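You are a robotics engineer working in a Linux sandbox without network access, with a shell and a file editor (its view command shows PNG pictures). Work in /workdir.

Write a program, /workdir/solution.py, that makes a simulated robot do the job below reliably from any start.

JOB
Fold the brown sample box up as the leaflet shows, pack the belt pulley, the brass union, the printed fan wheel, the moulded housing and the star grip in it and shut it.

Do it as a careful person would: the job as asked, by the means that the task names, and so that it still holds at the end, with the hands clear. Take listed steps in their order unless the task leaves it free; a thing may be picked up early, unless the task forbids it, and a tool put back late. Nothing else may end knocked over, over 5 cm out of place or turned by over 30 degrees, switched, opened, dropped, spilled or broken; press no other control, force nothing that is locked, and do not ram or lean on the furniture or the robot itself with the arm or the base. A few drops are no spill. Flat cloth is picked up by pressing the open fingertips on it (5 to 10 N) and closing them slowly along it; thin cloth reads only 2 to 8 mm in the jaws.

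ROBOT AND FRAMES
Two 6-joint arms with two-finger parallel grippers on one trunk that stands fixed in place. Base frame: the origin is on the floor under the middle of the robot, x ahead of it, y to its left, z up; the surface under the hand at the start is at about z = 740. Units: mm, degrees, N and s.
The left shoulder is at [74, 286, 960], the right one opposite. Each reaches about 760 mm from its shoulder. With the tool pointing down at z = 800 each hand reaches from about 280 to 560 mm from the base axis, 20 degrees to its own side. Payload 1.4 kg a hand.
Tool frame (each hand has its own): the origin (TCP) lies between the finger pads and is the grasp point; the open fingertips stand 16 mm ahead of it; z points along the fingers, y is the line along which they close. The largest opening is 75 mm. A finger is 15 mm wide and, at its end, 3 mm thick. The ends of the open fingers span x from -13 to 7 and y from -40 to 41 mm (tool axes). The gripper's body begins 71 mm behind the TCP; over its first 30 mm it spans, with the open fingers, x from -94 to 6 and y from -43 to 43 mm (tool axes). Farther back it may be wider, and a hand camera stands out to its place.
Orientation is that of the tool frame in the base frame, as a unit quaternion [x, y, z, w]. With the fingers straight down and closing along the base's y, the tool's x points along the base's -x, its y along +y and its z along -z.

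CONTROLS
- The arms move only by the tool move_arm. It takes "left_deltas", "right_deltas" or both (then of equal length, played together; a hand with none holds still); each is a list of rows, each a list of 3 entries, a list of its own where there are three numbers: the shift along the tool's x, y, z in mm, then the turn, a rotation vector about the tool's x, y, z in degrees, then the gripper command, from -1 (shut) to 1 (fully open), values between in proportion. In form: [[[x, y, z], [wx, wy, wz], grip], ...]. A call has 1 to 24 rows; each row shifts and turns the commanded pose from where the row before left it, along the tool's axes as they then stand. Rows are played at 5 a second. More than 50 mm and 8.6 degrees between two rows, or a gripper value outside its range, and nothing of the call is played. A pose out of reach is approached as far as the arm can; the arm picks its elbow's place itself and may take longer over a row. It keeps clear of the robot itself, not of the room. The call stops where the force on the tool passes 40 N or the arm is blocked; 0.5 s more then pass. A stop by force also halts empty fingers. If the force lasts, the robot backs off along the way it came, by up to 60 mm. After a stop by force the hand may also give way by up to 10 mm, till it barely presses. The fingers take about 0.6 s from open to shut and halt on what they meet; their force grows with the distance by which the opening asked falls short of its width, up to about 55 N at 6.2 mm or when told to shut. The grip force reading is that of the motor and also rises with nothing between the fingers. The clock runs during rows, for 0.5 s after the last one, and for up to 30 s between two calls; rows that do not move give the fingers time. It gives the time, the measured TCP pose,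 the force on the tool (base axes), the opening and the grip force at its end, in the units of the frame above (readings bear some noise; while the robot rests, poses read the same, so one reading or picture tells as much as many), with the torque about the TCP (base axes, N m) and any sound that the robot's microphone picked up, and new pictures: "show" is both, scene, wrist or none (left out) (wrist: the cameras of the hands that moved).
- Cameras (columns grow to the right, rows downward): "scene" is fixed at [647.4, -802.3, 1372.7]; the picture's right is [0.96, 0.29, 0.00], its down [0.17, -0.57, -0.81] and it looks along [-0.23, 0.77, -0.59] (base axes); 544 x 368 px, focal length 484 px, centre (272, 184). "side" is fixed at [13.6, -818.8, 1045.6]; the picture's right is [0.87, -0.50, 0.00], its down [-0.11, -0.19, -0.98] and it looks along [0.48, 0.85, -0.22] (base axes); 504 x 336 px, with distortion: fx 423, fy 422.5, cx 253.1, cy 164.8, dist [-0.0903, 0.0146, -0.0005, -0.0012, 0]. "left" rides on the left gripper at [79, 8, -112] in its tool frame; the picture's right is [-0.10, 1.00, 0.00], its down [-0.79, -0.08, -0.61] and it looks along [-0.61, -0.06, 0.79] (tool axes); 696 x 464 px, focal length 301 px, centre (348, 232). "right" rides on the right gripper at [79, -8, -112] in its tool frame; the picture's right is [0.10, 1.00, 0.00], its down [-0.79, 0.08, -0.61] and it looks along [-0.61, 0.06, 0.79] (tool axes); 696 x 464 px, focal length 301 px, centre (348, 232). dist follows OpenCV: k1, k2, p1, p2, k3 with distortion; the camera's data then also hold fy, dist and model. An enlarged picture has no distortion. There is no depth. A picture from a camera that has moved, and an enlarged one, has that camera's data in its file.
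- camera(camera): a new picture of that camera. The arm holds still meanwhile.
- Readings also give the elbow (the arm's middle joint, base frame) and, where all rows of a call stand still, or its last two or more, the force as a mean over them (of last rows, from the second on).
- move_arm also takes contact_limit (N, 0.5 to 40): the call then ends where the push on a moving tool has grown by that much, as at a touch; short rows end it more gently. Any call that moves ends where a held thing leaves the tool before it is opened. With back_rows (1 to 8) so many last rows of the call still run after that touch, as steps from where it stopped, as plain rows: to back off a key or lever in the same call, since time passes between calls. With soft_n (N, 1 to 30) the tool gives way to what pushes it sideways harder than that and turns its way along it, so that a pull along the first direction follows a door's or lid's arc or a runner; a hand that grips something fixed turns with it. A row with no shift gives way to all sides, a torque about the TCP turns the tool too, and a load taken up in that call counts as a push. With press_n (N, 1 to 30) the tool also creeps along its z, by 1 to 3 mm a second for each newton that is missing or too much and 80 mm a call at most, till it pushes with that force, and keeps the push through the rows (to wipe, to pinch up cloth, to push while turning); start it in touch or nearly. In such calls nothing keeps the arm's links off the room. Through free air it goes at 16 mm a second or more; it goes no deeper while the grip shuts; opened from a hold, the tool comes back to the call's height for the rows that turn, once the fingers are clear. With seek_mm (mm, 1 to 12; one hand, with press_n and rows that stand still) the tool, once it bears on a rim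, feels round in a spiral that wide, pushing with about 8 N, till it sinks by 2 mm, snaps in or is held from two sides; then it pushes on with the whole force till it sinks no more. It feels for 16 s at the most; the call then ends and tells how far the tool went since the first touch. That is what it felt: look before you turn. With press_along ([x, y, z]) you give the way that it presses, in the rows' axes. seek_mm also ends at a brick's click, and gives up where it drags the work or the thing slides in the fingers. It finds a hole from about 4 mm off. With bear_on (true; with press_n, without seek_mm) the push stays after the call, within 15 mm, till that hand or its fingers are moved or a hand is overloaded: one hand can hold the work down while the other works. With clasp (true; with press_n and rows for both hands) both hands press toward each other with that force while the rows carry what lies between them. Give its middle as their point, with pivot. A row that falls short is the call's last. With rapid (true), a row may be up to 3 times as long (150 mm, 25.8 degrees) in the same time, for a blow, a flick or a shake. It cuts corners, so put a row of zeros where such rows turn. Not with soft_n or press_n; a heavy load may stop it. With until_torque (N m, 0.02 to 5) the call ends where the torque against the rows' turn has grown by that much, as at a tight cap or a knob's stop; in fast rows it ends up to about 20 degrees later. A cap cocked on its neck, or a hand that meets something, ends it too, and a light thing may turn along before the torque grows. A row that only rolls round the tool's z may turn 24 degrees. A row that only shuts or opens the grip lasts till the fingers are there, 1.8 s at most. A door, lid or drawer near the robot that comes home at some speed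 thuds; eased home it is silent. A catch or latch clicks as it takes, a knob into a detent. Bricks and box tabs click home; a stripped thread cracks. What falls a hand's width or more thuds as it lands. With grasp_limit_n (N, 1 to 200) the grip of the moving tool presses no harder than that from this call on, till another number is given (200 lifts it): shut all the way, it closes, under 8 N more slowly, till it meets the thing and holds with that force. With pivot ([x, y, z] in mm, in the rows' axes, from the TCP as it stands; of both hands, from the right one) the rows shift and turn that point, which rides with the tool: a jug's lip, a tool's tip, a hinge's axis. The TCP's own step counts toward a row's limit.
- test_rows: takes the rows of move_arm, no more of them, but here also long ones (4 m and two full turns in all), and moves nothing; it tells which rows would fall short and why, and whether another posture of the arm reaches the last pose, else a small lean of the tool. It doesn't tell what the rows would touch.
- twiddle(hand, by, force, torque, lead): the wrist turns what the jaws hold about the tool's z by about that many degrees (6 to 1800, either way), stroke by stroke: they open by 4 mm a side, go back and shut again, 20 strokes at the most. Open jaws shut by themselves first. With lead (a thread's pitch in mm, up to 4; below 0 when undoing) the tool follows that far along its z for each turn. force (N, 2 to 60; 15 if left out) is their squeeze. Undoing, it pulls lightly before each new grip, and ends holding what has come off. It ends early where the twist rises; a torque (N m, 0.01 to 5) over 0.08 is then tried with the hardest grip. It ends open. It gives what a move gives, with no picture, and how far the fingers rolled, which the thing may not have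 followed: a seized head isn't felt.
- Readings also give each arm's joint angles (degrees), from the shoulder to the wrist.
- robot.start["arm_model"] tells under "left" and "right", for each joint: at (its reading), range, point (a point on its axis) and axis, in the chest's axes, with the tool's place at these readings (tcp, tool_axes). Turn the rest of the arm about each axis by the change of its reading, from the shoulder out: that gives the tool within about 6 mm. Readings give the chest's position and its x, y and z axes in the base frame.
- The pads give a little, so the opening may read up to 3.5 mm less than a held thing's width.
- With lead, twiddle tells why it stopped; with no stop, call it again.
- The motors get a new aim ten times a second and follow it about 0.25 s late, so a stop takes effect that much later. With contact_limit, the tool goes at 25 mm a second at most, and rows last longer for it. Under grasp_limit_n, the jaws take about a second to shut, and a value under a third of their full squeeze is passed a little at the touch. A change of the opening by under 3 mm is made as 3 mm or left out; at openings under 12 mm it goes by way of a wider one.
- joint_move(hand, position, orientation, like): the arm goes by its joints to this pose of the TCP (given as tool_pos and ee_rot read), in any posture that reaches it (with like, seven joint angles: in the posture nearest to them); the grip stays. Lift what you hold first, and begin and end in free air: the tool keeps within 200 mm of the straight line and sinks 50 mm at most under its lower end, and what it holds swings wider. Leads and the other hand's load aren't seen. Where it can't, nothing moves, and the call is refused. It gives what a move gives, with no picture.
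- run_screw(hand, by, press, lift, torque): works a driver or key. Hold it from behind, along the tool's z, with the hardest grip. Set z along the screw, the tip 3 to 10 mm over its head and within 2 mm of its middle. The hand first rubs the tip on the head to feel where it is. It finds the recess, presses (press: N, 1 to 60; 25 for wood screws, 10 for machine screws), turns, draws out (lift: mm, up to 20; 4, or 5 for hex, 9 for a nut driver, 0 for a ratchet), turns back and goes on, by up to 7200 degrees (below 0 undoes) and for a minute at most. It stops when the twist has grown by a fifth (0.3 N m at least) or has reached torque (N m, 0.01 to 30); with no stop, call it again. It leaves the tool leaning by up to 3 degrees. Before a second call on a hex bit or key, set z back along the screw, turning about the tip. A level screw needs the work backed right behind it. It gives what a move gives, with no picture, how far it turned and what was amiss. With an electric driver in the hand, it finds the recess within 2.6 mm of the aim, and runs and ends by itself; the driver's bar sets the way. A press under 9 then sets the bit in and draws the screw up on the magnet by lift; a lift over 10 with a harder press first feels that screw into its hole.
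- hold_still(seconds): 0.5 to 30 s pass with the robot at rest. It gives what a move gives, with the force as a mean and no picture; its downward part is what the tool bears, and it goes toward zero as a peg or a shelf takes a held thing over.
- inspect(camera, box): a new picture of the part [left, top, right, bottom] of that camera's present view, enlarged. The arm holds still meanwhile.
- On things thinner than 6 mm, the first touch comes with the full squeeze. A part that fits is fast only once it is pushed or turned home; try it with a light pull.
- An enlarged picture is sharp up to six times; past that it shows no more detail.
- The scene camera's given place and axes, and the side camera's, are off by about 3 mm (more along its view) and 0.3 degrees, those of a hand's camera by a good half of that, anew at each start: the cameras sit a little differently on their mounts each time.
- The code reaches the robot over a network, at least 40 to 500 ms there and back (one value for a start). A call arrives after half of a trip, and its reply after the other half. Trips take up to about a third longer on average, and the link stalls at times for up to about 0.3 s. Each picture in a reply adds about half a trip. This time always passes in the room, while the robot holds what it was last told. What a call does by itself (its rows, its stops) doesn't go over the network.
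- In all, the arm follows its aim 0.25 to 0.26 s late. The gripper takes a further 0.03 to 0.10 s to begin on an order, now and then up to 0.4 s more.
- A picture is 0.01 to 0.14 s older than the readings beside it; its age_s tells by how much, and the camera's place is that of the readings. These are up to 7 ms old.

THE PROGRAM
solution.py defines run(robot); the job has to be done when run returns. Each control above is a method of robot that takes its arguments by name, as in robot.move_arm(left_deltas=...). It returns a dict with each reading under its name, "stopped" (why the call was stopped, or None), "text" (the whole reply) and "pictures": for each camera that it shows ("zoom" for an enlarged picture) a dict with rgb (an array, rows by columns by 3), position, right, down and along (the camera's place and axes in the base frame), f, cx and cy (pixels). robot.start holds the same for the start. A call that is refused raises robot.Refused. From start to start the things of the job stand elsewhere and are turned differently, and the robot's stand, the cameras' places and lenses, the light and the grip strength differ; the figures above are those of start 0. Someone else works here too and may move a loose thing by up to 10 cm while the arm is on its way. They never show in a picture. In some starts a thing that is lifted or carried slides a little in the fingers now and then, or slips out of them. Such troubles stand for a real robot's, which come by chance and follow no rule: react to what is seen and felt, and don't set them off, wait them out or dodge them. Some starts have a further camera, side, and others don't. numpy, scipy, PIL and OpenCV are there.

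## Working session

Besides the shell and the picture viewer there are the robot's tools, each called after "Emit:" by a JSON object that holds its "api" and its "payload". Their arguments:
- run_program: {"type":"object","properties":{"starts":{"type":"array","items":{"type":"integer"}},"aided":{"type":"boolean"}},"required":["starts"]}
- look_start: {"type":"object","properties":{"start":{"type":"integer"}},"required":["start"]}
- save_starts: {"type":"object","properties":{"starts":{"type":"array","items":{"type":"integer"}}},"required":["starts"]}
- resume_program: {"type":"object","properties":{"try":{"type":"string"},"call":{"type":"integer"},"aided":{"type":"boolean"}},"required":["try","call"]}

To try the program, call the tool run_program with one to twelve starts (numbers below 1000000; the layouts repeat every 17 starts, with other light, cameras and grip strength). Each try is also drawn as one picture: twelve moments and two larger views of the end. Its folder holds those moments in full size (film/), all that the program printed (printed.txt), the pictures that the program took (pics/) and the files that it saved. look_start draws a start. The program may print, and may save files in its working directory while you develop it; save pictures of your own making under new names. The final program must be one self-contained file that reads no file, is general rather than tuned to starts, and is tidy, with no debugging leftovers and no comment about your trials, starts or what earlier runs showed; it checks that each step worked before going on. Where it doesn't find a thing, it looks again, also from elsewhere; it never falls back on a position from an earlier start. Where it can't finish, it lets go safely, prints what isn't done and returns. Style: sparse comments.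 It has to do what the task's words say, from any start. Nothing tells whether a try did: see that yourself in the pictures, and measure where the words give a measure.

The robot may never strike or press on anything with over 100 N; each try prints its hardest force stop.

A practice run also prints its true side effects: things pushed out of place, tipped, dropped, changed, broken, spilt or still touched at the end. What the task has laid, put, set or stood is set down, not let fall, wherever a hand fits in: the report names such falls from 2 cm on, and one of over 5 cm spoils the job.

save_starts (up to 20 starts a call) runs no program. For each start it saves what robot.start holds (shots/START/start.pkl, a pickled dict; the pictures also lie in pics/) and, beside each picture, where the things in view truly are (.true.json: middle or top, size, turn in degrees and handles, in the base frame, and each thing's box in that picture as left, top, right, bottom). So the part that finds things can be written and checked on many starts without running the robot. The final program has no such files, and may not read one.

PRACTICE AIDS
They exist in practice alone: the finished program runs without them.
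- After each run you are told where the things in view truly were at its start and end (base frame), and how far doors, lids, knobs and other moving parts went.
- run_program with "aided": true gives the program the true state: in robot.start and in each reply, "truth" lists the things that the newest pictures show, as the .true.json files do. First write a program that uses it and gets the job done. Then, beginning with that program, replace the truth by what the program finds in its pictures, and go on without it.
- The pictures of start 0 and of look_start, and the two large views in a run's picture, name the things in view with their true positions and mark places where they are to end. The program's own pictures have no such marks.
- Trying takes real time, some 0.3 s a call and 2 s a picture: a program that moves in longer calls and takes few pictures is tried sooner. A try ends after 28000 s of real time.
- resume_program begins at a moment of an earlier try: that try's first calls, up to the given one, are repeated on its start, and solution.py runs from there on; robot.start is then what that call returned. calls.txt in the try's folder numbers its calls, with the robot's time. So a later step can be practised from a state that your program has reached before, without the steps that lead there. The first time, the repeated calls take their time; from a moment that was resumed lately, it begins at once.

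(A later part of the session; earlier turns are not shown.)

```bash
cd /workdir && wc -l src/*.py dev/*.py dev/b dev/lg && cat src/a_geom.py src/b_model.py
```

```text
   175 src/a_geom.py
    72 src/b_model.py
   296 src/c_see.py
   152 src/d_move.py
   745 src/f_job.py
    94 dev/base.py
    21 dev/e1.py
    21 dev/e2.py
    32 dev/e3.py
    52 dev/e4.py
    46 dev/e5.py
    43 dev/e6.py
    28 dev/fake.py
    29 dev/margins.py
    17 dev/p1.py
    21 dev/p2.py
    12 dev/p3.py
    22 dev/p4.py
    30 dev/quick.py
    19 dev/r1.py
    49 dev/rig.py
    11 dev/sheet.py
    14 dev/t1.py
    12 dev/trace.py
    62 dev/x.py
    88 dev/y.py
    13 dev/b
     2 dev/lg
  2178 total
"""Folds the mailer box, packs the five parts and shuts the lid."""
import re

import cv2
import numpy as np
from scipy.spatial.distance import cdist
from scipy.spatial.transform import Rotation

A = np.array
SIGN = {'left': 1, 'right': -1}
OTHER = {'left': 'right', 'right': 'left'}
X, Y, Z = np.eye(3)
TABLE = 740


class Failed(Exception):
    pass


def check(condition, trouble):
    if not condition:
        raise Failed(trouble)


def pose(R=None, p=(0, 0, 0)):
    M = np.eye(4)
    if R is not None:
        M[:3, :3] = R
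    M[:3, 3] = p
    return M


def unit(v):
    return A(v, float) / np.linalg.norm(v)


def rot(axis, deg):
    x, y, z = unit(axis)
    K = A([[0, -z, y], [z, 0, -x], [-y, x, 0]])
    return np.eye(3) + sin(deg) * K + (1 - cos(deg)) * K @ K


def sin(deg):
    return np.sin(np.radians(deg))


def cos(deg):
    return np.cos(np.radians(deg))


def inv(M):
    return pose(M[:3, :3].T, -M[:3, :3].T @ M[:3, 3])


def at(M, P):
    return A(P, float) @ M[:3, :3].T + M[:3, 3]


def turn_of(M):
    return Rotation.from_matrix(M[:3, :3]).as_rotvec(degrees=True)


def twist(d):
    return pose(Rotation.from_rotvec(d[3:6], degrees=True).as_matrix(), d[:3])


def about(axis, deg, p):
    R = rot(axis, deg)
    return pose(R, p - R @ A(p, float))


def blend(M0, M1, t, pt):
    R = M0[:3, :3] @ Rotation.from_rotvec(turn_of(inv(M0) @ M1) * t, degrees=True).as_matrix()
    return pose(R, at(M0, pt) * (1 - t) + at(M1, pt) * t - R @ pt)


def apart(M0, M1):
    return np.linalg.norm(M1[:3, 3] - M0[:3, 3])


def lean(azimuth, dip):
    return A([cos(azimuth) * cos(dip), sin(azimuth) * cos(dip), -sin(dip)])


TIP = A([0, 0, 16.])


def hand(p, z, x, pt=TIP):
    """Tool pose with its point pt at p, the fingers along z and the camera toward x."""
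    z = unit(z)
    x = unit(x - z * np.dot(x, z))
    R = np.stack([x, np.cross(z, x), z], 1)
    return pose(R, p - R @ A(pt, float))


def finger_points(width=0):
    """Points on the long edges of both fingers."""
    z = np.arange(16, -56, -1.)
    back, thick = (np.interp(-z, [-16, -13, 12, 32, 52], v) for v in ([-4, -9, -33, -52, -98], [2, 2.5, 6, 14, 22]))
    front = np.interp(-z, [-16, -13], [3, 5])
    return np.vstack([np.c_[x, s * (width / 2 + y), z] for x in (back, front) for y in (0 * z, thick) for s in (1, -1)])


HULL = A([(x, y, z) for x in np.linspace(-94, 6, 8) for y in np.linspace(-43, 43, 7) for z in (-68, -86)]
         + [(30 * cos(a) - 44, 30 * sin(a), z) for a in range(0, 360, 30) for z in range(-100, -200, -15)]
         + [(x, y, z) for x in (70, 96) for y in (-18, 0, 18) for z in (-135, -109)]
         + [(x, 0, -122) for x in range(-10, 80, 15)]
         + [(x, y, z) for x, z in ((-52, -32), (-75, -42), (-98, -52), (5, -40)) for y in (-16, 16)])


# ---------------------------------------------------------------- arm

STIFF = np.radians([80, 80, 80, 10, 10, 10])
LIMITS = A([[-145, -86, 19, -87.5, 2.5, -117.5], [170, 116, 173, 87.5, 177.5, 117.5]])
FRICTION = A([.1, .35, .22, .22, .26, .2])
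FLEX = A([0, .034, .067, .45, .7, 0])
MASSES = [(0, [0, 0, 0]), (1.4, [0, 0, 132]), (1, [-50, 0, 125]), (.45, [0, 0, 50]), (.4, [0, 0, 20]), (.75, [3, 0, 70])]


def chain(k, q):
    s = SIGN[k]
    axes = [-s * Z, Y, Y, Y, -s * X, -s * Z]
    steps = [(60, 300 * s, 960), (20, 0, 0), (0, 0, 264), (-60, 0, 245), (0, 0, 74), (0, 0, 0)]
    M, joints = np.eye(4), []
    for axis, step, a in zip(axes, steps, q - A([0, 0, 0, 0, 90, 0])):
        M = M @ pose(rot(axis, a), step)
        joints.append((M[:3, :3] @ axis, M))
    return joints, M @ pose(None, (44, 0, 166.3))


def fk(k, q):
    return chain(k, q)[1]


def ik(k, M):
    """Joint angles and the reach to spare."""
    s = SIGN[k]
    z, x = M[:3, 2], M[:3, 0]
    W = at(M, [-44, 0, -166.3]) - [60, 300 * s, 960]
    az = np.arctan2(W[1], W[0])
    r = A([np.cos(az), np.sin(az), 0])
    pitch = np.arctan2(z @ r, z[2]) % (2 * np.pi)
    side = np.arcsin(np.clip(z @ np.cross(Z, r), -1, 1))
    a, b = np.hypot(W[0], W[1]) - 20 - 74 * np.sin(pitch), W[2] - 74 * np.cos(pitch)
    d = np.hypot(a, b)
    e = np.arccos(np.clip((d * d - 264 ** 2 - 252.2 ** 2) / (2 * 264 * 252.2), -1, 1))
    q2 = np.arctan2(a, b) - np.arctan2(252.2 * np.sin(e), 264 + 252.2 * np.cos(e))
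    x0 = r * np.cos(pitch) - Z * np.sin(pitch)
    roll = np.arctan2(np.cross(x0, x) @ z, x0 @ x)
    q = np.degrees([-s * az, q2, e, pitch - q2 - e, s * side, -s * roll])
    return q + [0, 0, 13.76, -13.76, 90, 0], 516.2 - d


def room(k, M):
    """How far a pose lies inside the arm's limits, roughly in degrees."""
    q, spare = ik(k, M)
    return min(spare / 2, 88 - abs(q[3]), q[4] - 2, 178 - q[4], 118 - abs(q[5]))


def gap(left, right):
    """The distance between the two grippers and wrists."""
    points = []
    for k, M in zip(SIGN, (left, right)):
        wrist = chain(k, ik(k, M)[0])[0][3][1]
        points.append(np.vstack([at(M, HULL), at(wrist, [[-65, 0, 75], [-5, 0, 30], [0, 0, -3]])]))
    radius = np.r_[np.full(len(HULL), 4), 38, 48, 52]
    return (cdist(*points) - radius - radius[:, None]).min()


def sag(k, q):
    joints = chain(k, q)[0]
    loads = [(m, at(M, c)) for (m, c), (_, M) in zip(MASSES, joints)]
    torque = [sum(m * (p - M[:3, 3]) for m, p in loads[i:]) @ np.cross(axis, Z) * .00981
              for i, (axis, M) in enumerate(joints)]
    return FLEX * torque


# ---------------------------------------------------------------- box
# Box frame: x from the front wall to the lid, y to the left, origin under the middle of the floor.

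def mirrored(half):
    return half + [(u, -v) for u, v in half[::-1]]


def panels():
    """name: (parent, outline when flat); the outline's closing edge is the crease."""
    P = {'floor': (None, mirrored([(-69, 91.3), (69, 91.3)])),
         'front': ('floor', mirrored([(-69, 92.7), (-114.5, 92.7)])),
         'top': ('front', mirrored([(-114.5, 88.8), (-121.3, 88.8)])),
         'inner': ('top', mirrored([(-121.3, 89.1), (-163.9, 85.7), (-163.9, 67.5), (-166.9, 65.5),
                                    (-166.9, 34), (-163.9, 32)])),
         'back': ('floor', mirrored([(69, 92.4), (114.5, 92.4)])),
         'lid': ('back', mirrored([(114.5, 87.5), (242, 87.5)])),
         'tuck': ('lid', mirrored([(242, 82.9), (280.4, 71.4)]))}
    half = {'side': ('floor', [(-66.3, 91.3), (-66.3, 136.9), (66.3, 136.9), (66.3, 91.3)]),
            'front ear': ('side', [(-66.3, 94.4), (-124.3, 94.4), (-124.3, 124.9), (-104, 134.9), (-66.3, 134.9)]),
            'back ear': ('side', [(66.3, 94.4), (119.3, 94.4), (119.3, 124.8), (100, 134.9), (66.3, 134.9)]),
            'wing': ('lid', [(121.3, 86), (123, 94.5), (127.5, 101.5), (135, 108.7), (147, 116.8), (162, 124.4),
                             (223, 124.4), (237.3, 86)])}
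    for k, s in SIGN.items():
        for name, (parent, points) in half.items():
            P[f'{k} {name}'] = (f'{k} side' if parent == 'side' else parent, [(u, s * v) for u, v in points])
    return {n: (parent, A([(u, v, HALF_CARD) for u, v in points])) for n, (parent, points) in P.items()}


HALF_CARD = 1.4
PANELS = panels()
FLAPS = list(PANELS)[1:]
CREASES = {}
for _name in FLAPS:
    _rim = PANELS[_name][1]
    _axis = unit(_rim[-1] - _rim[0])
    CREASES[_name] = (_axis * np.sign(np.cross(_axis, _rim.mean(0) - _rim[0])[2]), _rim[0])


def folded(angles):
    """Each panel's move away from its flat place."""
    F = {'floor': np.eye(4)}
    for n in FLAPS:
        F[n] = F[PANELS[n][0]] @ about(CREASES[n][0], angles[n], CREASES[n][1])
    return F


def flap_frame(name, angles):
    """Origin in the middle of the crease, x toward the free edge, z the way it folds."""
    axis, rim = CREASES[name][0], PANELS[name][1]
    return folded(angles)[name] @ pose(np.stack([np.cross(Z, axis), -axis, Z], 1), (rim[0] + rim[-1]) / 2)


def rim_points():
    rows = []
    for i, name in enumerate(FLAPS):
        rim = PANELS[name][1]
        spin = np.sign(np.cross(rim, np.roll(rim, -1, 0))[:, 2].sum())
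        for j, (a, b) in enumerate(zip(rim, np.roll(rim, -1, 0))):
            crease = j == len(rim) - 1
            shared = any(PANELS[c][0] == name and abs(np.cross(CREASES[c][0], [a, b] - CREASES[c][1])).max() < 2
                         for c in FLAPS)
            length = np.linalg.norm(b - a)
            if length > 8 and not shared:
                d = (b - a) / length
                rows += [(a + d * t, d, spin * np.cross(d, Z), i, crease)
                         for t in np.linspace(2.5, length - 2.5, max(2, int(length / 4)))]
    return [A(column) for column in zip(*rows)]


RIM, RIM_ALONG, RIM_OUT, RIM_FLAP, RIM_CREASE = rim_points()
```

```bash
cd /workdir && cat src/c_see.py
```

```text
# ---------------------------------------------------------------- seeing

def tints(pic, blur=.6):
    """The picture with its colour cast taken out, and where it shows card (1) or the green table (-1)."""
    rgb = cv2.GaussianBlur(pic['rgb'].astype(np.float32), (0, 0), blur)
    green = rgb[..., 1] - rgb[..., ::2].mean(2) > .11 * (rgb.mean(2) + 10)
    if green.sum() > 3000:
        gain = A([136, 180, 165]) / np.median(rgb[green], 0)
        rgb *= gain / gain.mean()
    r, g, b = (rgb / (rgb.mean(2, keepdims=True) + 10)).transpose(2, 0, 1)
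    card, table = (r - g > .06) & (r - b > .22), (r - g < -.1) & (2 * g - r - b > .15) & (rgb[..., 1] > 42)
    return rgb, np.ascontiguousarray(card - table.astype(np.float32))


def project(pic, P):
    return P[..., :2] / np.maximum(P[..., 2:], 5) * pic['f'] + [pic['cx'] - .5, pic['cy'] - .5]


def sample(image, m):
    m = m.astype(np.float32)
    return cv2.remap(image, m[..., 0], m[..., 1], cv2.INTER_LINEAR, borderValue=np.nan)


def fingertip(pic, guess):
    """The pixel where a finger's outline has narrowed to 8 px."""
    u, v = np.round(guess).astype(int)
    patch = pic['rgb'][v - 16:v + 16, u - 20:u + 21].mean(2)
    lo, hi = np.percentile(patch, [4, 70])
    dark = cv2.resize(patch, None, fx=4, fy=4) < (lo + hi) / 2
    width = dark.sum(1) / 4
    i = np.argmax(width >= 8)
    if hi < 2 * lo + 20 or width[:8].any() or not 0 < i < 110:
        return None
    rows = np.arange(i - 4, i + 5)
    column = np.nonzero(dark[rows])[1].mean()
    row = np.polyval(np.polyfit(width[rows], rows, 1), 8)
    return A([u - 20, v - 16]) + (A([column, row]) - 1.5) / 4


def agrees(votes):
    return votes[0].sum() > 15 + 3 * votes[1].sum()


class View:
    """One hand camera picture with the joint angles at which it was taken."""

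    def __init__(self, k, pic, tool, q, width):
        self.k, self.pic, self.q = k, pic, q
        self.mount = inv(tool) @ hand(pic['position'], pic['along'], pic['right'], (0, 0, 0))
        self.rgb, self.kind = tints(pic)
        self.red = self.rgb[..., 0] - self.rgb[..., 1]
        points = finger_points(width + .1)
        for s in (1, -1):
            outline = project(pic, at(inv(self.mount), points[(points[:, 1] * s > 0) & (points[:, 2] < 8)]))
            cv2.fillConvexPoly(self.kind, cv2.convexHull(np.round(outline).astype(np.int32)), 0)

    def silhouette(self, C, F, scale=1):
        h, w = self.kind.shape
        mask = np.zeros((h // scale, w // scale), np.uint8)
        for name, (_, rim) in PANELS.items():
            P = at(C @ F[name], rim)
            if P[:, 2].max() > 20:
                m = (project(self.pic, P) + .5) / scale - .5
                cv2.fillPoly(mask, [np.round(np.clip(m, -2e4, 2e4) * 8).astype(np.int32)], 1, shift=3)
        return mask


class World:
    """Kalman filter over both arms' errors (base, joints, camera mount), the box's pose and its creases."""
    ARM = {'left': 0, 'right': 18}
    BOX = 36
    FLAP = {name: 42 + i for i, name in enumerate(FLAPS)}

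    def __init__(self, table):
        arm = [8, 5, 1.5, .2, .4, .01, .8, .5, .6, 2.5, 2.5, 2.5, 1.2, 1.2, 3, .15, .15, .15]
        self.x = np.zeros(42 + len(FLAPS))
        for k, i in self.ARM.items():
            self.x[i:i + 9] = [-2, 0, -.4, .17 * SIGN[k], -.95, 0, 0, .5, -.25]
        self.x[self.BOX + 2] = table
        self.P = np.diag(A(arm * 2 + [30, 30, .3, .01, .01, 10] + [.05] * len(FLAPS)) ** 2)
        self.last = {}
        self.play = dict.fromkeys(FLAPS, 0)

    def base(self, k, x):
        origin = pose(None, (60, 300 * SIGN[k], 960))
        return origin @ twist(x[self.ARM[k]:]) @ inv(origin)

    def tool(self, k, q, x=None):
        x = self.x if x is None else x
        i = self.ARM[k]
        return self.base(k, x) @ fk(k, q + x[i + 6:i + 12])

    def joints(self, k, M):
        i = self.ARM[k]
        q = ik(k, inv(self.base(k, self.x)) @ M)[0] - self.x[i + 6:i + 12]
        return q - sag(k, q)

    def camera(self, view, x=None):
        x = self.x if x is None else x
        return self.tool(view.k, view.q, x) @ view.mount @ twist(x[self.ARM[view.k] + 12:])

    def box(self, x=None):
        b = (self.x if x is None else x)[self.BOX:]
        return pose(rot(Z, b[5]) @ rot(Y, b[4]) @ rot(X, b[3]), b[:3])

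    def angles(self, x=None):
        return dict(zip(FLAPS, (self.x if x is None else x)[42:]))

    def angle(self, name):
        return self.x[self.FLAP[name]]

    def rim(self):
        """Points on the flaps' edges, in the base frame."""
        F = folded(self.angles())
        return np.vstack([at(self.box() @ F[name], RIM[RIM_FLAP == i]) for i, name in enumerate(FLAPS)])

    def reset(self, i, value, spread):
        self.x[i] = value
        self.P[i], self.P[:, i] = 0, 0
        self.P[i, i] = spread ** 2

    def expect(self, name, value, spread):
        self.reset(self.FLAP[name], value, spread)
        self.play[name] = 1.5 * spread

    def place(self, B):
        self.x[self.BOX:self.BOX + 2] = B[:2, 3]
        self.x[self.BOX + 5] = np.degrees(np.arctan2(B[1, 0], B[0, 0]))

    def loosen(self, mm, deg):
        for j, spread in ((0, mm), (1, mm), (5, deg)):
            self.P[self.BOX + j, self.BOX + j] += spread ** 2

    def fit_mount(self, view):
        s, i = SIGN[view.k], self.ARM[view.k] + 12
        for mark in ([5, -38.9 * s, 14], [5.05, 39.4 * s, 14]):
            def pixel(d):
                return project(view.pic, at(inv(view.mount @ twist(d)), mark))
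            d = self.x[i:i + 6]
            seen = fingertip(view.pic, pixel(d))
            if seen is not None:
                H = np.zeros((2, len(self.x)))
                H[:, i:i + 6] = A([pixel(d + e * .01) - pixel(d) for e in np.eye(6)]).T / .01
                S, miss = H @ self.P @ H.T + np.eye(2) * .3, seen - pixel(d)
                if miss @ np.linalg.solve(S, miss) < 14:
                    K = self.P @ H.T @ np.linalg.inv(S)
                    self.x, self.P = self.x + K @ miss, self.P - K @ H @ self.P

    def outline(self, view, x):
        """Points on the box's outline: pixels, outward normals, and how they move with x and with camera play."""
        def seen_from(y):
            return inv(self.camera(view, y)) @ self.box(y)
        C, F = seen_from(x), folded(self.angles(x))
        M = A([C @ F[n] for n in FLAPS])[RIM_FLAP]
        R = M[:, :3, :3]
        P, along, out = (np.einsum('nij,nj->ni', R, v) for v in (RIM, RIM_ALONG, RIM_OUT))
        P += M[:, :3, 3]
        across = np.cross(P, along)
        across /= np.linalg.norm(across, axis=1)[:, None]
        across *= np.sign((across * out).sum(1))[:, None]
        rise = abs((across * R[:, :, 2]).sum(1))
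        P += across * (HALF_CARD * np.where(RIM_CREASE, 1, rise * np.where((P * out).sum(1) < 0, .2, 1)))[:, None]
        m = project(view.pic, P)
        normal = across[:, :2] / np.linalg.norm(across[:, :2], axis=1)[:, None]
        mask = view.silhouette(C, F).astype(np.float32)
        px = view.pic['f'] / np.maximum(P[:, 2], 5)
        beyond = sample(mask, m[:, None] + normal[:, None] * (A([2, 4])[None] + .6 * px[:, None])[..., None])
        keep = (P[:, 2] > 25) & (beyond.sum(1) == 0)
        P, m, normal, px, flap = P[keep], m[keep], normal[keep], px[keep], RIM_FLAP[keep]
        grad = np.c_[normal, -(normal * P[:, :2]).sum(1) / P[:, 2]] * px[:, None]
        play = np.c_[grad, np.radians(np.cross(P, grad))]
        J = np.zeros((len(P), len(x)))
        for j in [*range(self.ARM[view.k], self.ARM[view.k] + 18), *range(self.BOX, self.BOX + 6)]:
            D = seen_from(x + np.eye(len(x))[j] * .01) @ inv(C)
            J[:, j] = play @ np.r_[D[:3, 3], turn_of(D)] / .01
        for i, name in enumerate(FLAPS):
            rows = flap == i
            while name != 'floor':
                axis, point = (C @ F[name])[:3, :3] @ CREASES[name][0], at(C @ F[name], CREASES[name][1])
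                J[rows, self.FLAP[name]] = play[rows] @ np.r_[np.radians(np.cross(point, axis)), axis]
                name = PANELS[name][0]
        return m, normal, px, np.c_[J, play], flap

    @staticmethod
    def edges(view, m, normal, reach):
        """How far along each normal the picture turns from card to table."""
        ts = np.arange(-reach.max() - 3, reach.max() + 3.1, .5)
        S = m[:, None] + normal[:, None] * ts[None, :, None]
        kind, red = sample(view.kind, S), sample(view.red, S)
        fall = np.nan_to_num(red[:, 4:-8] - red[:, 8:-4])
        far = abs(ts[6:-6]) / reach[:, None]
        score = np.where((kind[:, :-12] > .4) & (kind[:, 12:] < -.4) & (far <= 1), fall * (1 - .3 * far), 0)
        k = score.argmax(1)
        window = red[np.arange(len(k))[:, None], k[:, None] + np.arange(13)]
        share = np.clip((window - window[:, -1:]) / (window[:, :1] - window[:, -1:] + 1e-6), 0, 1)
        return np.nan_to_num(ts[k] + .5 * (share.sum(1) - .5)), score.max(1) > 4

    def fit(self, view, spread, start):
        """Fits the outline. Gives the state, its covariance, and for each flap the points for and against."""
        n = len(self.x)
        prior = np.zeros((n + 6, n + 6))
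        prior[:n, :n], prior[n:, n:] = spread, np.diag(A([.3, .3, .3, .05, .05, .05]) ** 2)
        know, d, P = np.linalg.inv(prior), np.r_[start, np.zeros(6)], prior
        for shrink in (1, .6, .35, .2, .1, .05, 0, 0):
            m, normal, px, J, flap = self.outline(view, self.x + d[:n])
            if len(m) < 10:
                return self.x, self.P, np.zeros((2, len(FLAPS)), int)
            m += normal * (J[:, n:] @ d[n:])[:, None]
            reach = np.clip(3 * np.sqrt((J @ (shrink ** 2 * prior + (shrink < 1) * P) * J).sum(1)), 3, 45)
            off, found = self.edges(view, m, normal, reach)
            noise, step = .4 + (.45 * px) ** 2, np.zeros(n + 6)
            for soft in (reach / 2, reach / 4, reach / 6):
                miss = off - J @ step
                w = found / noise / (1 + (miss / np.maximum(soft, .5 + .15 * px)) ** 2) ** 2
                P = np.linalg.inv(know + J.T @ (J * w[:, None]))
                step = P @ (J.T @ (w * off) - know @ d)
            d += step
        good = found & (abs(off - J @ step) < .8 + .4 * px)
        inside, outside = (sample(view.kind, (m + normal * (J @ step + s * (1.5 + px))[:, None])[None])[0] for s in (-1, 1))
        bad = (inside < -.6) | (outside > .6)
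        votes = A([np.bincount(flap[rows], minlength=len(FLAPS)) for rows in (good, bad & ~good)])
        return self.x + d[:n], (P + P.T)[:n, :n] / 2, votes

    def update(self, view):
        """Takes a picture in, looking farther afield if it disagrees. Gives each flap's points for and against."""
        i, n = self.ARM[view.k] + 6, len(self.x)
        moved = np.minimum(abs(view.q - self.last.get(view.k, view.q)), 60)
        self.P[range(i, i + 6), range(i, i + 6)] += A([.03, .03, .03, .08, .08, .08]) ** 2 * moved / 30
        self.last[view.k] = view.q
        loose = np.zeros(n)
        loose[self.BOX:] = [8, 8, 0, 0, 0, 3] + [self.play[name] for name in FLAPS]
        chance, best = np.random.default_rng(0), None
        for attempt in range(7):
            spread = self.P + np.diag(loose ** 2) * min(attempt, 2) ** 2 / 2
            x, P, votes = self.fit(view, spread, chance.normal(0, 1.2 * loose) * (attempt > 2))
            score = votes[0].sum() - votes[1].sum() - 6 * (attempt > 0)
            if best is None or score > best[0]:
                best = score, x, P, votes
            if best[3][1].sum() < 3 + .05 * best[3][0].sum():
                break
        _, x, P, votes = best
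        if agrees(votes):
            self.x, self.P = x, P
        return votes


def camera_pose(pic):
    return hand(pic['position'], pic['along'], pic['right'], (0, 0, 0))


def search_box(shots, angles, guess, mm, deg):
    """The box's pose near the guess that best covers the card in the (picture, camera pose) pairs."""
    F, P = folded(angles), []
    for name, (_, rim) in PANELS.items():
        grid = np.mgrid[-170:290:17, -136:140:17].reshape(2, -1).T.astype(float)
        inside = [p for p in grid if cv2.pointPolygonTest(rim[:, :2].astype(np.float32), tuple(p), False) > 0]
        P += [at(F[name], [*p, HALF_CARD]) for p in inside]
    maps = [(tints(pic, .8)[1], pic, inv(C)) for pic, C in shots]
    for count in (13, 4, 4):
        shifts = np.stack(np.meshgrid(*[np.linspace(-mm, mm, 2 * count + 1)] * 2, [0]), -1).reshape(-1, 1, 3)
        best = -np.inf, guess
        for turn in np.linspace(-deg, deg, count + 1 + count % 2):
            B = guess @ pose(rot(Z, turn))
            Q = at(B, P) + shifts
            score = sum(np.nan_to_num(sample(kind, project(pic, at(C, Q)))).mean(1) for kind, pic, C in maps)
            best = max(best, (score.max(), pose(None, shifts[score.argmax(), 0]) @ B), key=lambda pair: pair[0])
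        guess, mm, deg = best[1], 1.5 * mm / count, 2.5 * deg / count
    return guess


def footprint(pic, C, pixels, heights):
    """The outline that a thing showing these pixels can have at both heights."""
    rays = np.c_[(pixels + .5 - [pic['cx'], pic['cy']]) / pic['f'], np.ones(len(pixels))] @ C[:3, :3].T
    if rays[:, 2].max() > -.3:
        return None
    cuts = [cv2.convexHull((C[:2, 3] + rays[:, :2] * (z - C[2, 3]) / rays[:, 2:]).astype(np.float32)) for z in heights]
    area, shared = cv2.intersectConvexConvex(*cuts)
    return shared[:, 0] if area > 250 else None


def find_parts(pic, C, table, hidden=None):
    """Outlines, in the base frame, of the small things that stand free on the table."""
    other = tints(pic, .8)[1] > -1
    if hidden is not None:
        other &= ~hidden
    other = cv2.morphologyEx(other.astype(np.uint8), cv2.MORPH_OPEN, np.ones((3, 3), np.uint8))
    outlines = []
    for contour in cv2.findContours(other, cv2.RETR_EXTERNAL, cv2.CHAIN_APPROX_SIMPLE)[0]:
        pixels = contour[:, 0]
        if pixels.min() > 1 and (pixels.max(0) < A(other.shape[::-1]) - 2).all():
            outline = footprint(pic, C, pixels, (table + 2, table + 16))
            if outline is not None and 14 < min(cv2.minAreaRect(outline)[1]) and max(cv2.minAreaRect(outline)[1]) < 56:
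                outlines.append(outline)
    return outlines
```

```bash
cd /workdir && cat src/d_move.py
```

```text
# ---------------------------------------------------------------- moving

class Way:
    """A true tool pose to pass, with the push (at the tool point pt) and the twist to be exerted there."""

    def __init__(self, M, width=None, push=(0, 0, 0), pt=TIP, torque=(0, 0, 0), speed=30, swing=False):
        self.M, self.width, self.speed, self.swing = M, width, speed, swing
        self.push, self.pt, self.torque = A(push, float), A(pt, float), A(torque, float)

    def but(self, **changes):
        return Way(**{**vars(self), **changes})

    def moved(self, D, **changes):
        return self.but(M=D @ self.M, **changes)

    def shifted(self, d, **changes):
        return self.moved(pose(None, d), **changes)

    def seen_from(self, B):
        return self.moved(B, push=B[:3, :3] @ self.push, torque=B[:3, :3] @ self.torque)

    def load(self, k, q):
        joints, M = chain(k, q)
        p = at(M, self.pt)
        return A([axis @ (np.cross(p - J[:3, 3], self.push) / 1000 + self.torque) for axis, J in joints])


class Hands:
    def __init__(self, robot, world):
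        self.robot, self.world, self.reply = robot, world, robot.start
        self.sent = {k: self.reading(k) for k in SIGN}
        self.width = {k: self.reply[k + '_width'] for k in SIGN}
        self.drift = {k: np.zeros(6) for k in SIGN}
        self.aim = {k: ik(k, self.sent[k])[0] for k in SIGN}
        self.load = {k: np.zeros(6) for k in SIGN}
        self.clicks, self.limit, self.lost = 0, 200, set()

    def reading(self, k):
        return pose(Rotation.from_quat(self.reply[k + '_ee_rot']).as_matrix(), self.reply[k + '_tool_pos'])

    def joints(self, k):
        q = ik(k, self.reading(k))[0]
        return q + sag(k, q) + .08 * (q - ik(k, self.sent[k])[0]) - [.1 * self.drift[k][0], 0, 0, 0, 0, 0]

    def where(self, k):
        return self.world.tool(k, self.joints(k))

    def bearing(self, k):
        """The force that the hand exerts."""
        return -A(self.reply[k + '_ft_force'])

    def view(self, k):
        pic = self.reply['pictures'].get(k) or self.robot.camera(camera=k)['pictures'][k]
        return View(k, pic, self.reading(k), self.joints(k), self.reply[k + '_width'])

    def leg(self, k, way):
        """The way from the present aim as a function of 0..1, and the rows it needs."""
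        q0, q1, load0 = self.aim[k], self.world.joints(k, way.M), self.load[k]
        M0, M1, load1 = fk(k, q0), fk(k, q1), way.load(k, q1)

        def point(t):
            q = q0 + (q1 - q0) * t if way.swing else ik(k, blend(M0, M1, t, way.pt))[0]
            return q, load0 + (load1 - load0) * t
        marks = [fk(k, q + load / STIFF) for q, load in map(point, np.linspace(0, 1, 7))]
        steps = [inv(a) @ b for a, b in zip(marks, marks[1:])]
        need = 6 * max(max(np.linalg.norm(D[:3, 3]) / way.speed,
                           np.linalg.norm(turn_of(D)) / min(7.2, 1.5 + way.speed / 3)) for D in steps)
        return point, max(1, int(np.ceil(need)))

    def move(self, plan, rest=0, look=False, **options):
        """plan: for each hand a list of ways, played leg by leg together. False if the arm was stopped."""
        plan = {k: ways if isinstance(ways, list) else [ways] for k, ways in plan.items()}
        rows = {k: [] for k in plan}
        for i in range(max(map(len, plan.values()))):
            ways = {k: ways[min(i, len(ways) - 1)] for k, ways in plan.items()}
            legs = {k: self.leg(k, way) for k, way in ways.items()}
            n = max(need for _, need in legs.values())
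            for k, way in ways.items():
                first = self.width[k]
                change = 0 if way.width is None else way.width - first
                stages = max(1, abs(change) // 3.5)
                for j in range(n):
                    self.width[k] = first + change * np.ceil(stages * (j + 1) / n) / stages
                    q, self.load[k] = legs[k][0]((j + 1) / n)
                    self.drift[k] = np.clip(self.drift[k] + (q - self.aim[k]) / .3, -1, 1)
                    self.aim[k] = q
                    q = q + 1.08 * self.load[k] / STIFF + FRICTION * self.drift[k]
                    rows[k].append((fk(k, np.clip(q, *LIMITS)), self.width[k]))
        return self.play({k: r + r[-1:] * (3 if look else rest) for k, r in rows.items()}, look, **options)

    def squeeze(self, k, force):
        self.width[k], self.limit = 0, force
        self.send({k: [(self.sent[k], 0)] * 4})

    def commanded(self, k):
        """The commanded pose as the motors' effort gives it away."""
        q = ik(k, self.reading(k))[0]
        effort = Way(None, push=self.bearing(k), pt=np.zeros(3), torque=-A(self.reply[k + '_ft_torque']))
        return fk(k, q + effort.load(k, q) / STIFF)

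    def resync(self, k):
        """In free air: makes sure that the robot's commanded pose is the one reckoned with here."""
        M = self.sent[k]
        try:
            self.reply = self.robot.joint_move(hand=k, position=M[:3, 3].tolist(), like=list(self.reply[k + '_joint angles']),
                                               orientation=Rotation.from_matrix(M[:3, :3]).as_quat().tolist())
            self.lost.discard(k)
        except self.robot.Refused:
            print('  resync refused', k)  #D
            pass

    def send(self, rows, **options):
        for k in rows:
            options[k + '_deltas'] = []
            for M, width in rows[k]:
                D = inv(self.sent[k]) @ M
                d = np.r_[D[:3, 3], turn_of(D)]
                d /= max(1, np.linalg.norm(d[:3]) / 49, np.linalg.norm(d[3:]) / 8.5)
                self.sent[k] = self.sent[k] @ twist(d)
                options[k + '_deltas'].append([d[:3].tolist(), d[3:].tolist(), float(np.clip(width / 37.5 - 1, -1, 1))])
        self.reply = self.robot.move_arm(grasp_limit_n=self.limit, **options)
        self.clicks += str(self.reply.get('heard')).count('click')

    def play(self, rows, look, carrying=False):
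        """Plays the rows, taking up the thread again where the controller has cut in."""
        done, total, patience = 0, max(map(len, rows.values())), 4
        while done < total:
            last = done + 24 >= total
            self.send({k: r[done:done + 24] for k, r in rows.items()}, **({'show': 'wrist'} if look and last else {}))
            stop = self.reply['stopped']
            if stop:
                self.lost = set(SIGN) - set(rows)
                for k in SIGN:
                    if k in rows or apart(self.commanded(k), self.reading(k)) < apart(self.commanded(k), self.sent[k]) - 15:
                        self.sent[k] = self.reading(k)
                patience -= 1
                if carrying or 'left the tool' not in stop or patience < 0:
                    for k in rows:
                        self.aim[k], self.load[k] = ik(k, self.sent[k])[0], np.zeros(6)
                    return False
                done = min(done + int(re.search(r'row (\d+)', stop)[1]) - 1, max(0, total - 3))
                continue
            done += 24
            for k in rows:
                if re.search(k + ' hand out of reach', self.reply['text']):
                    self.sent[k] = self.commanded(k)
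                    self.lost.add(k)
                    if last and patience > 3:
                        rows, done, total, patience = {k: r[-1:] * 4 for k, r in rows.items()}, 0, 4, 3
        return True
```

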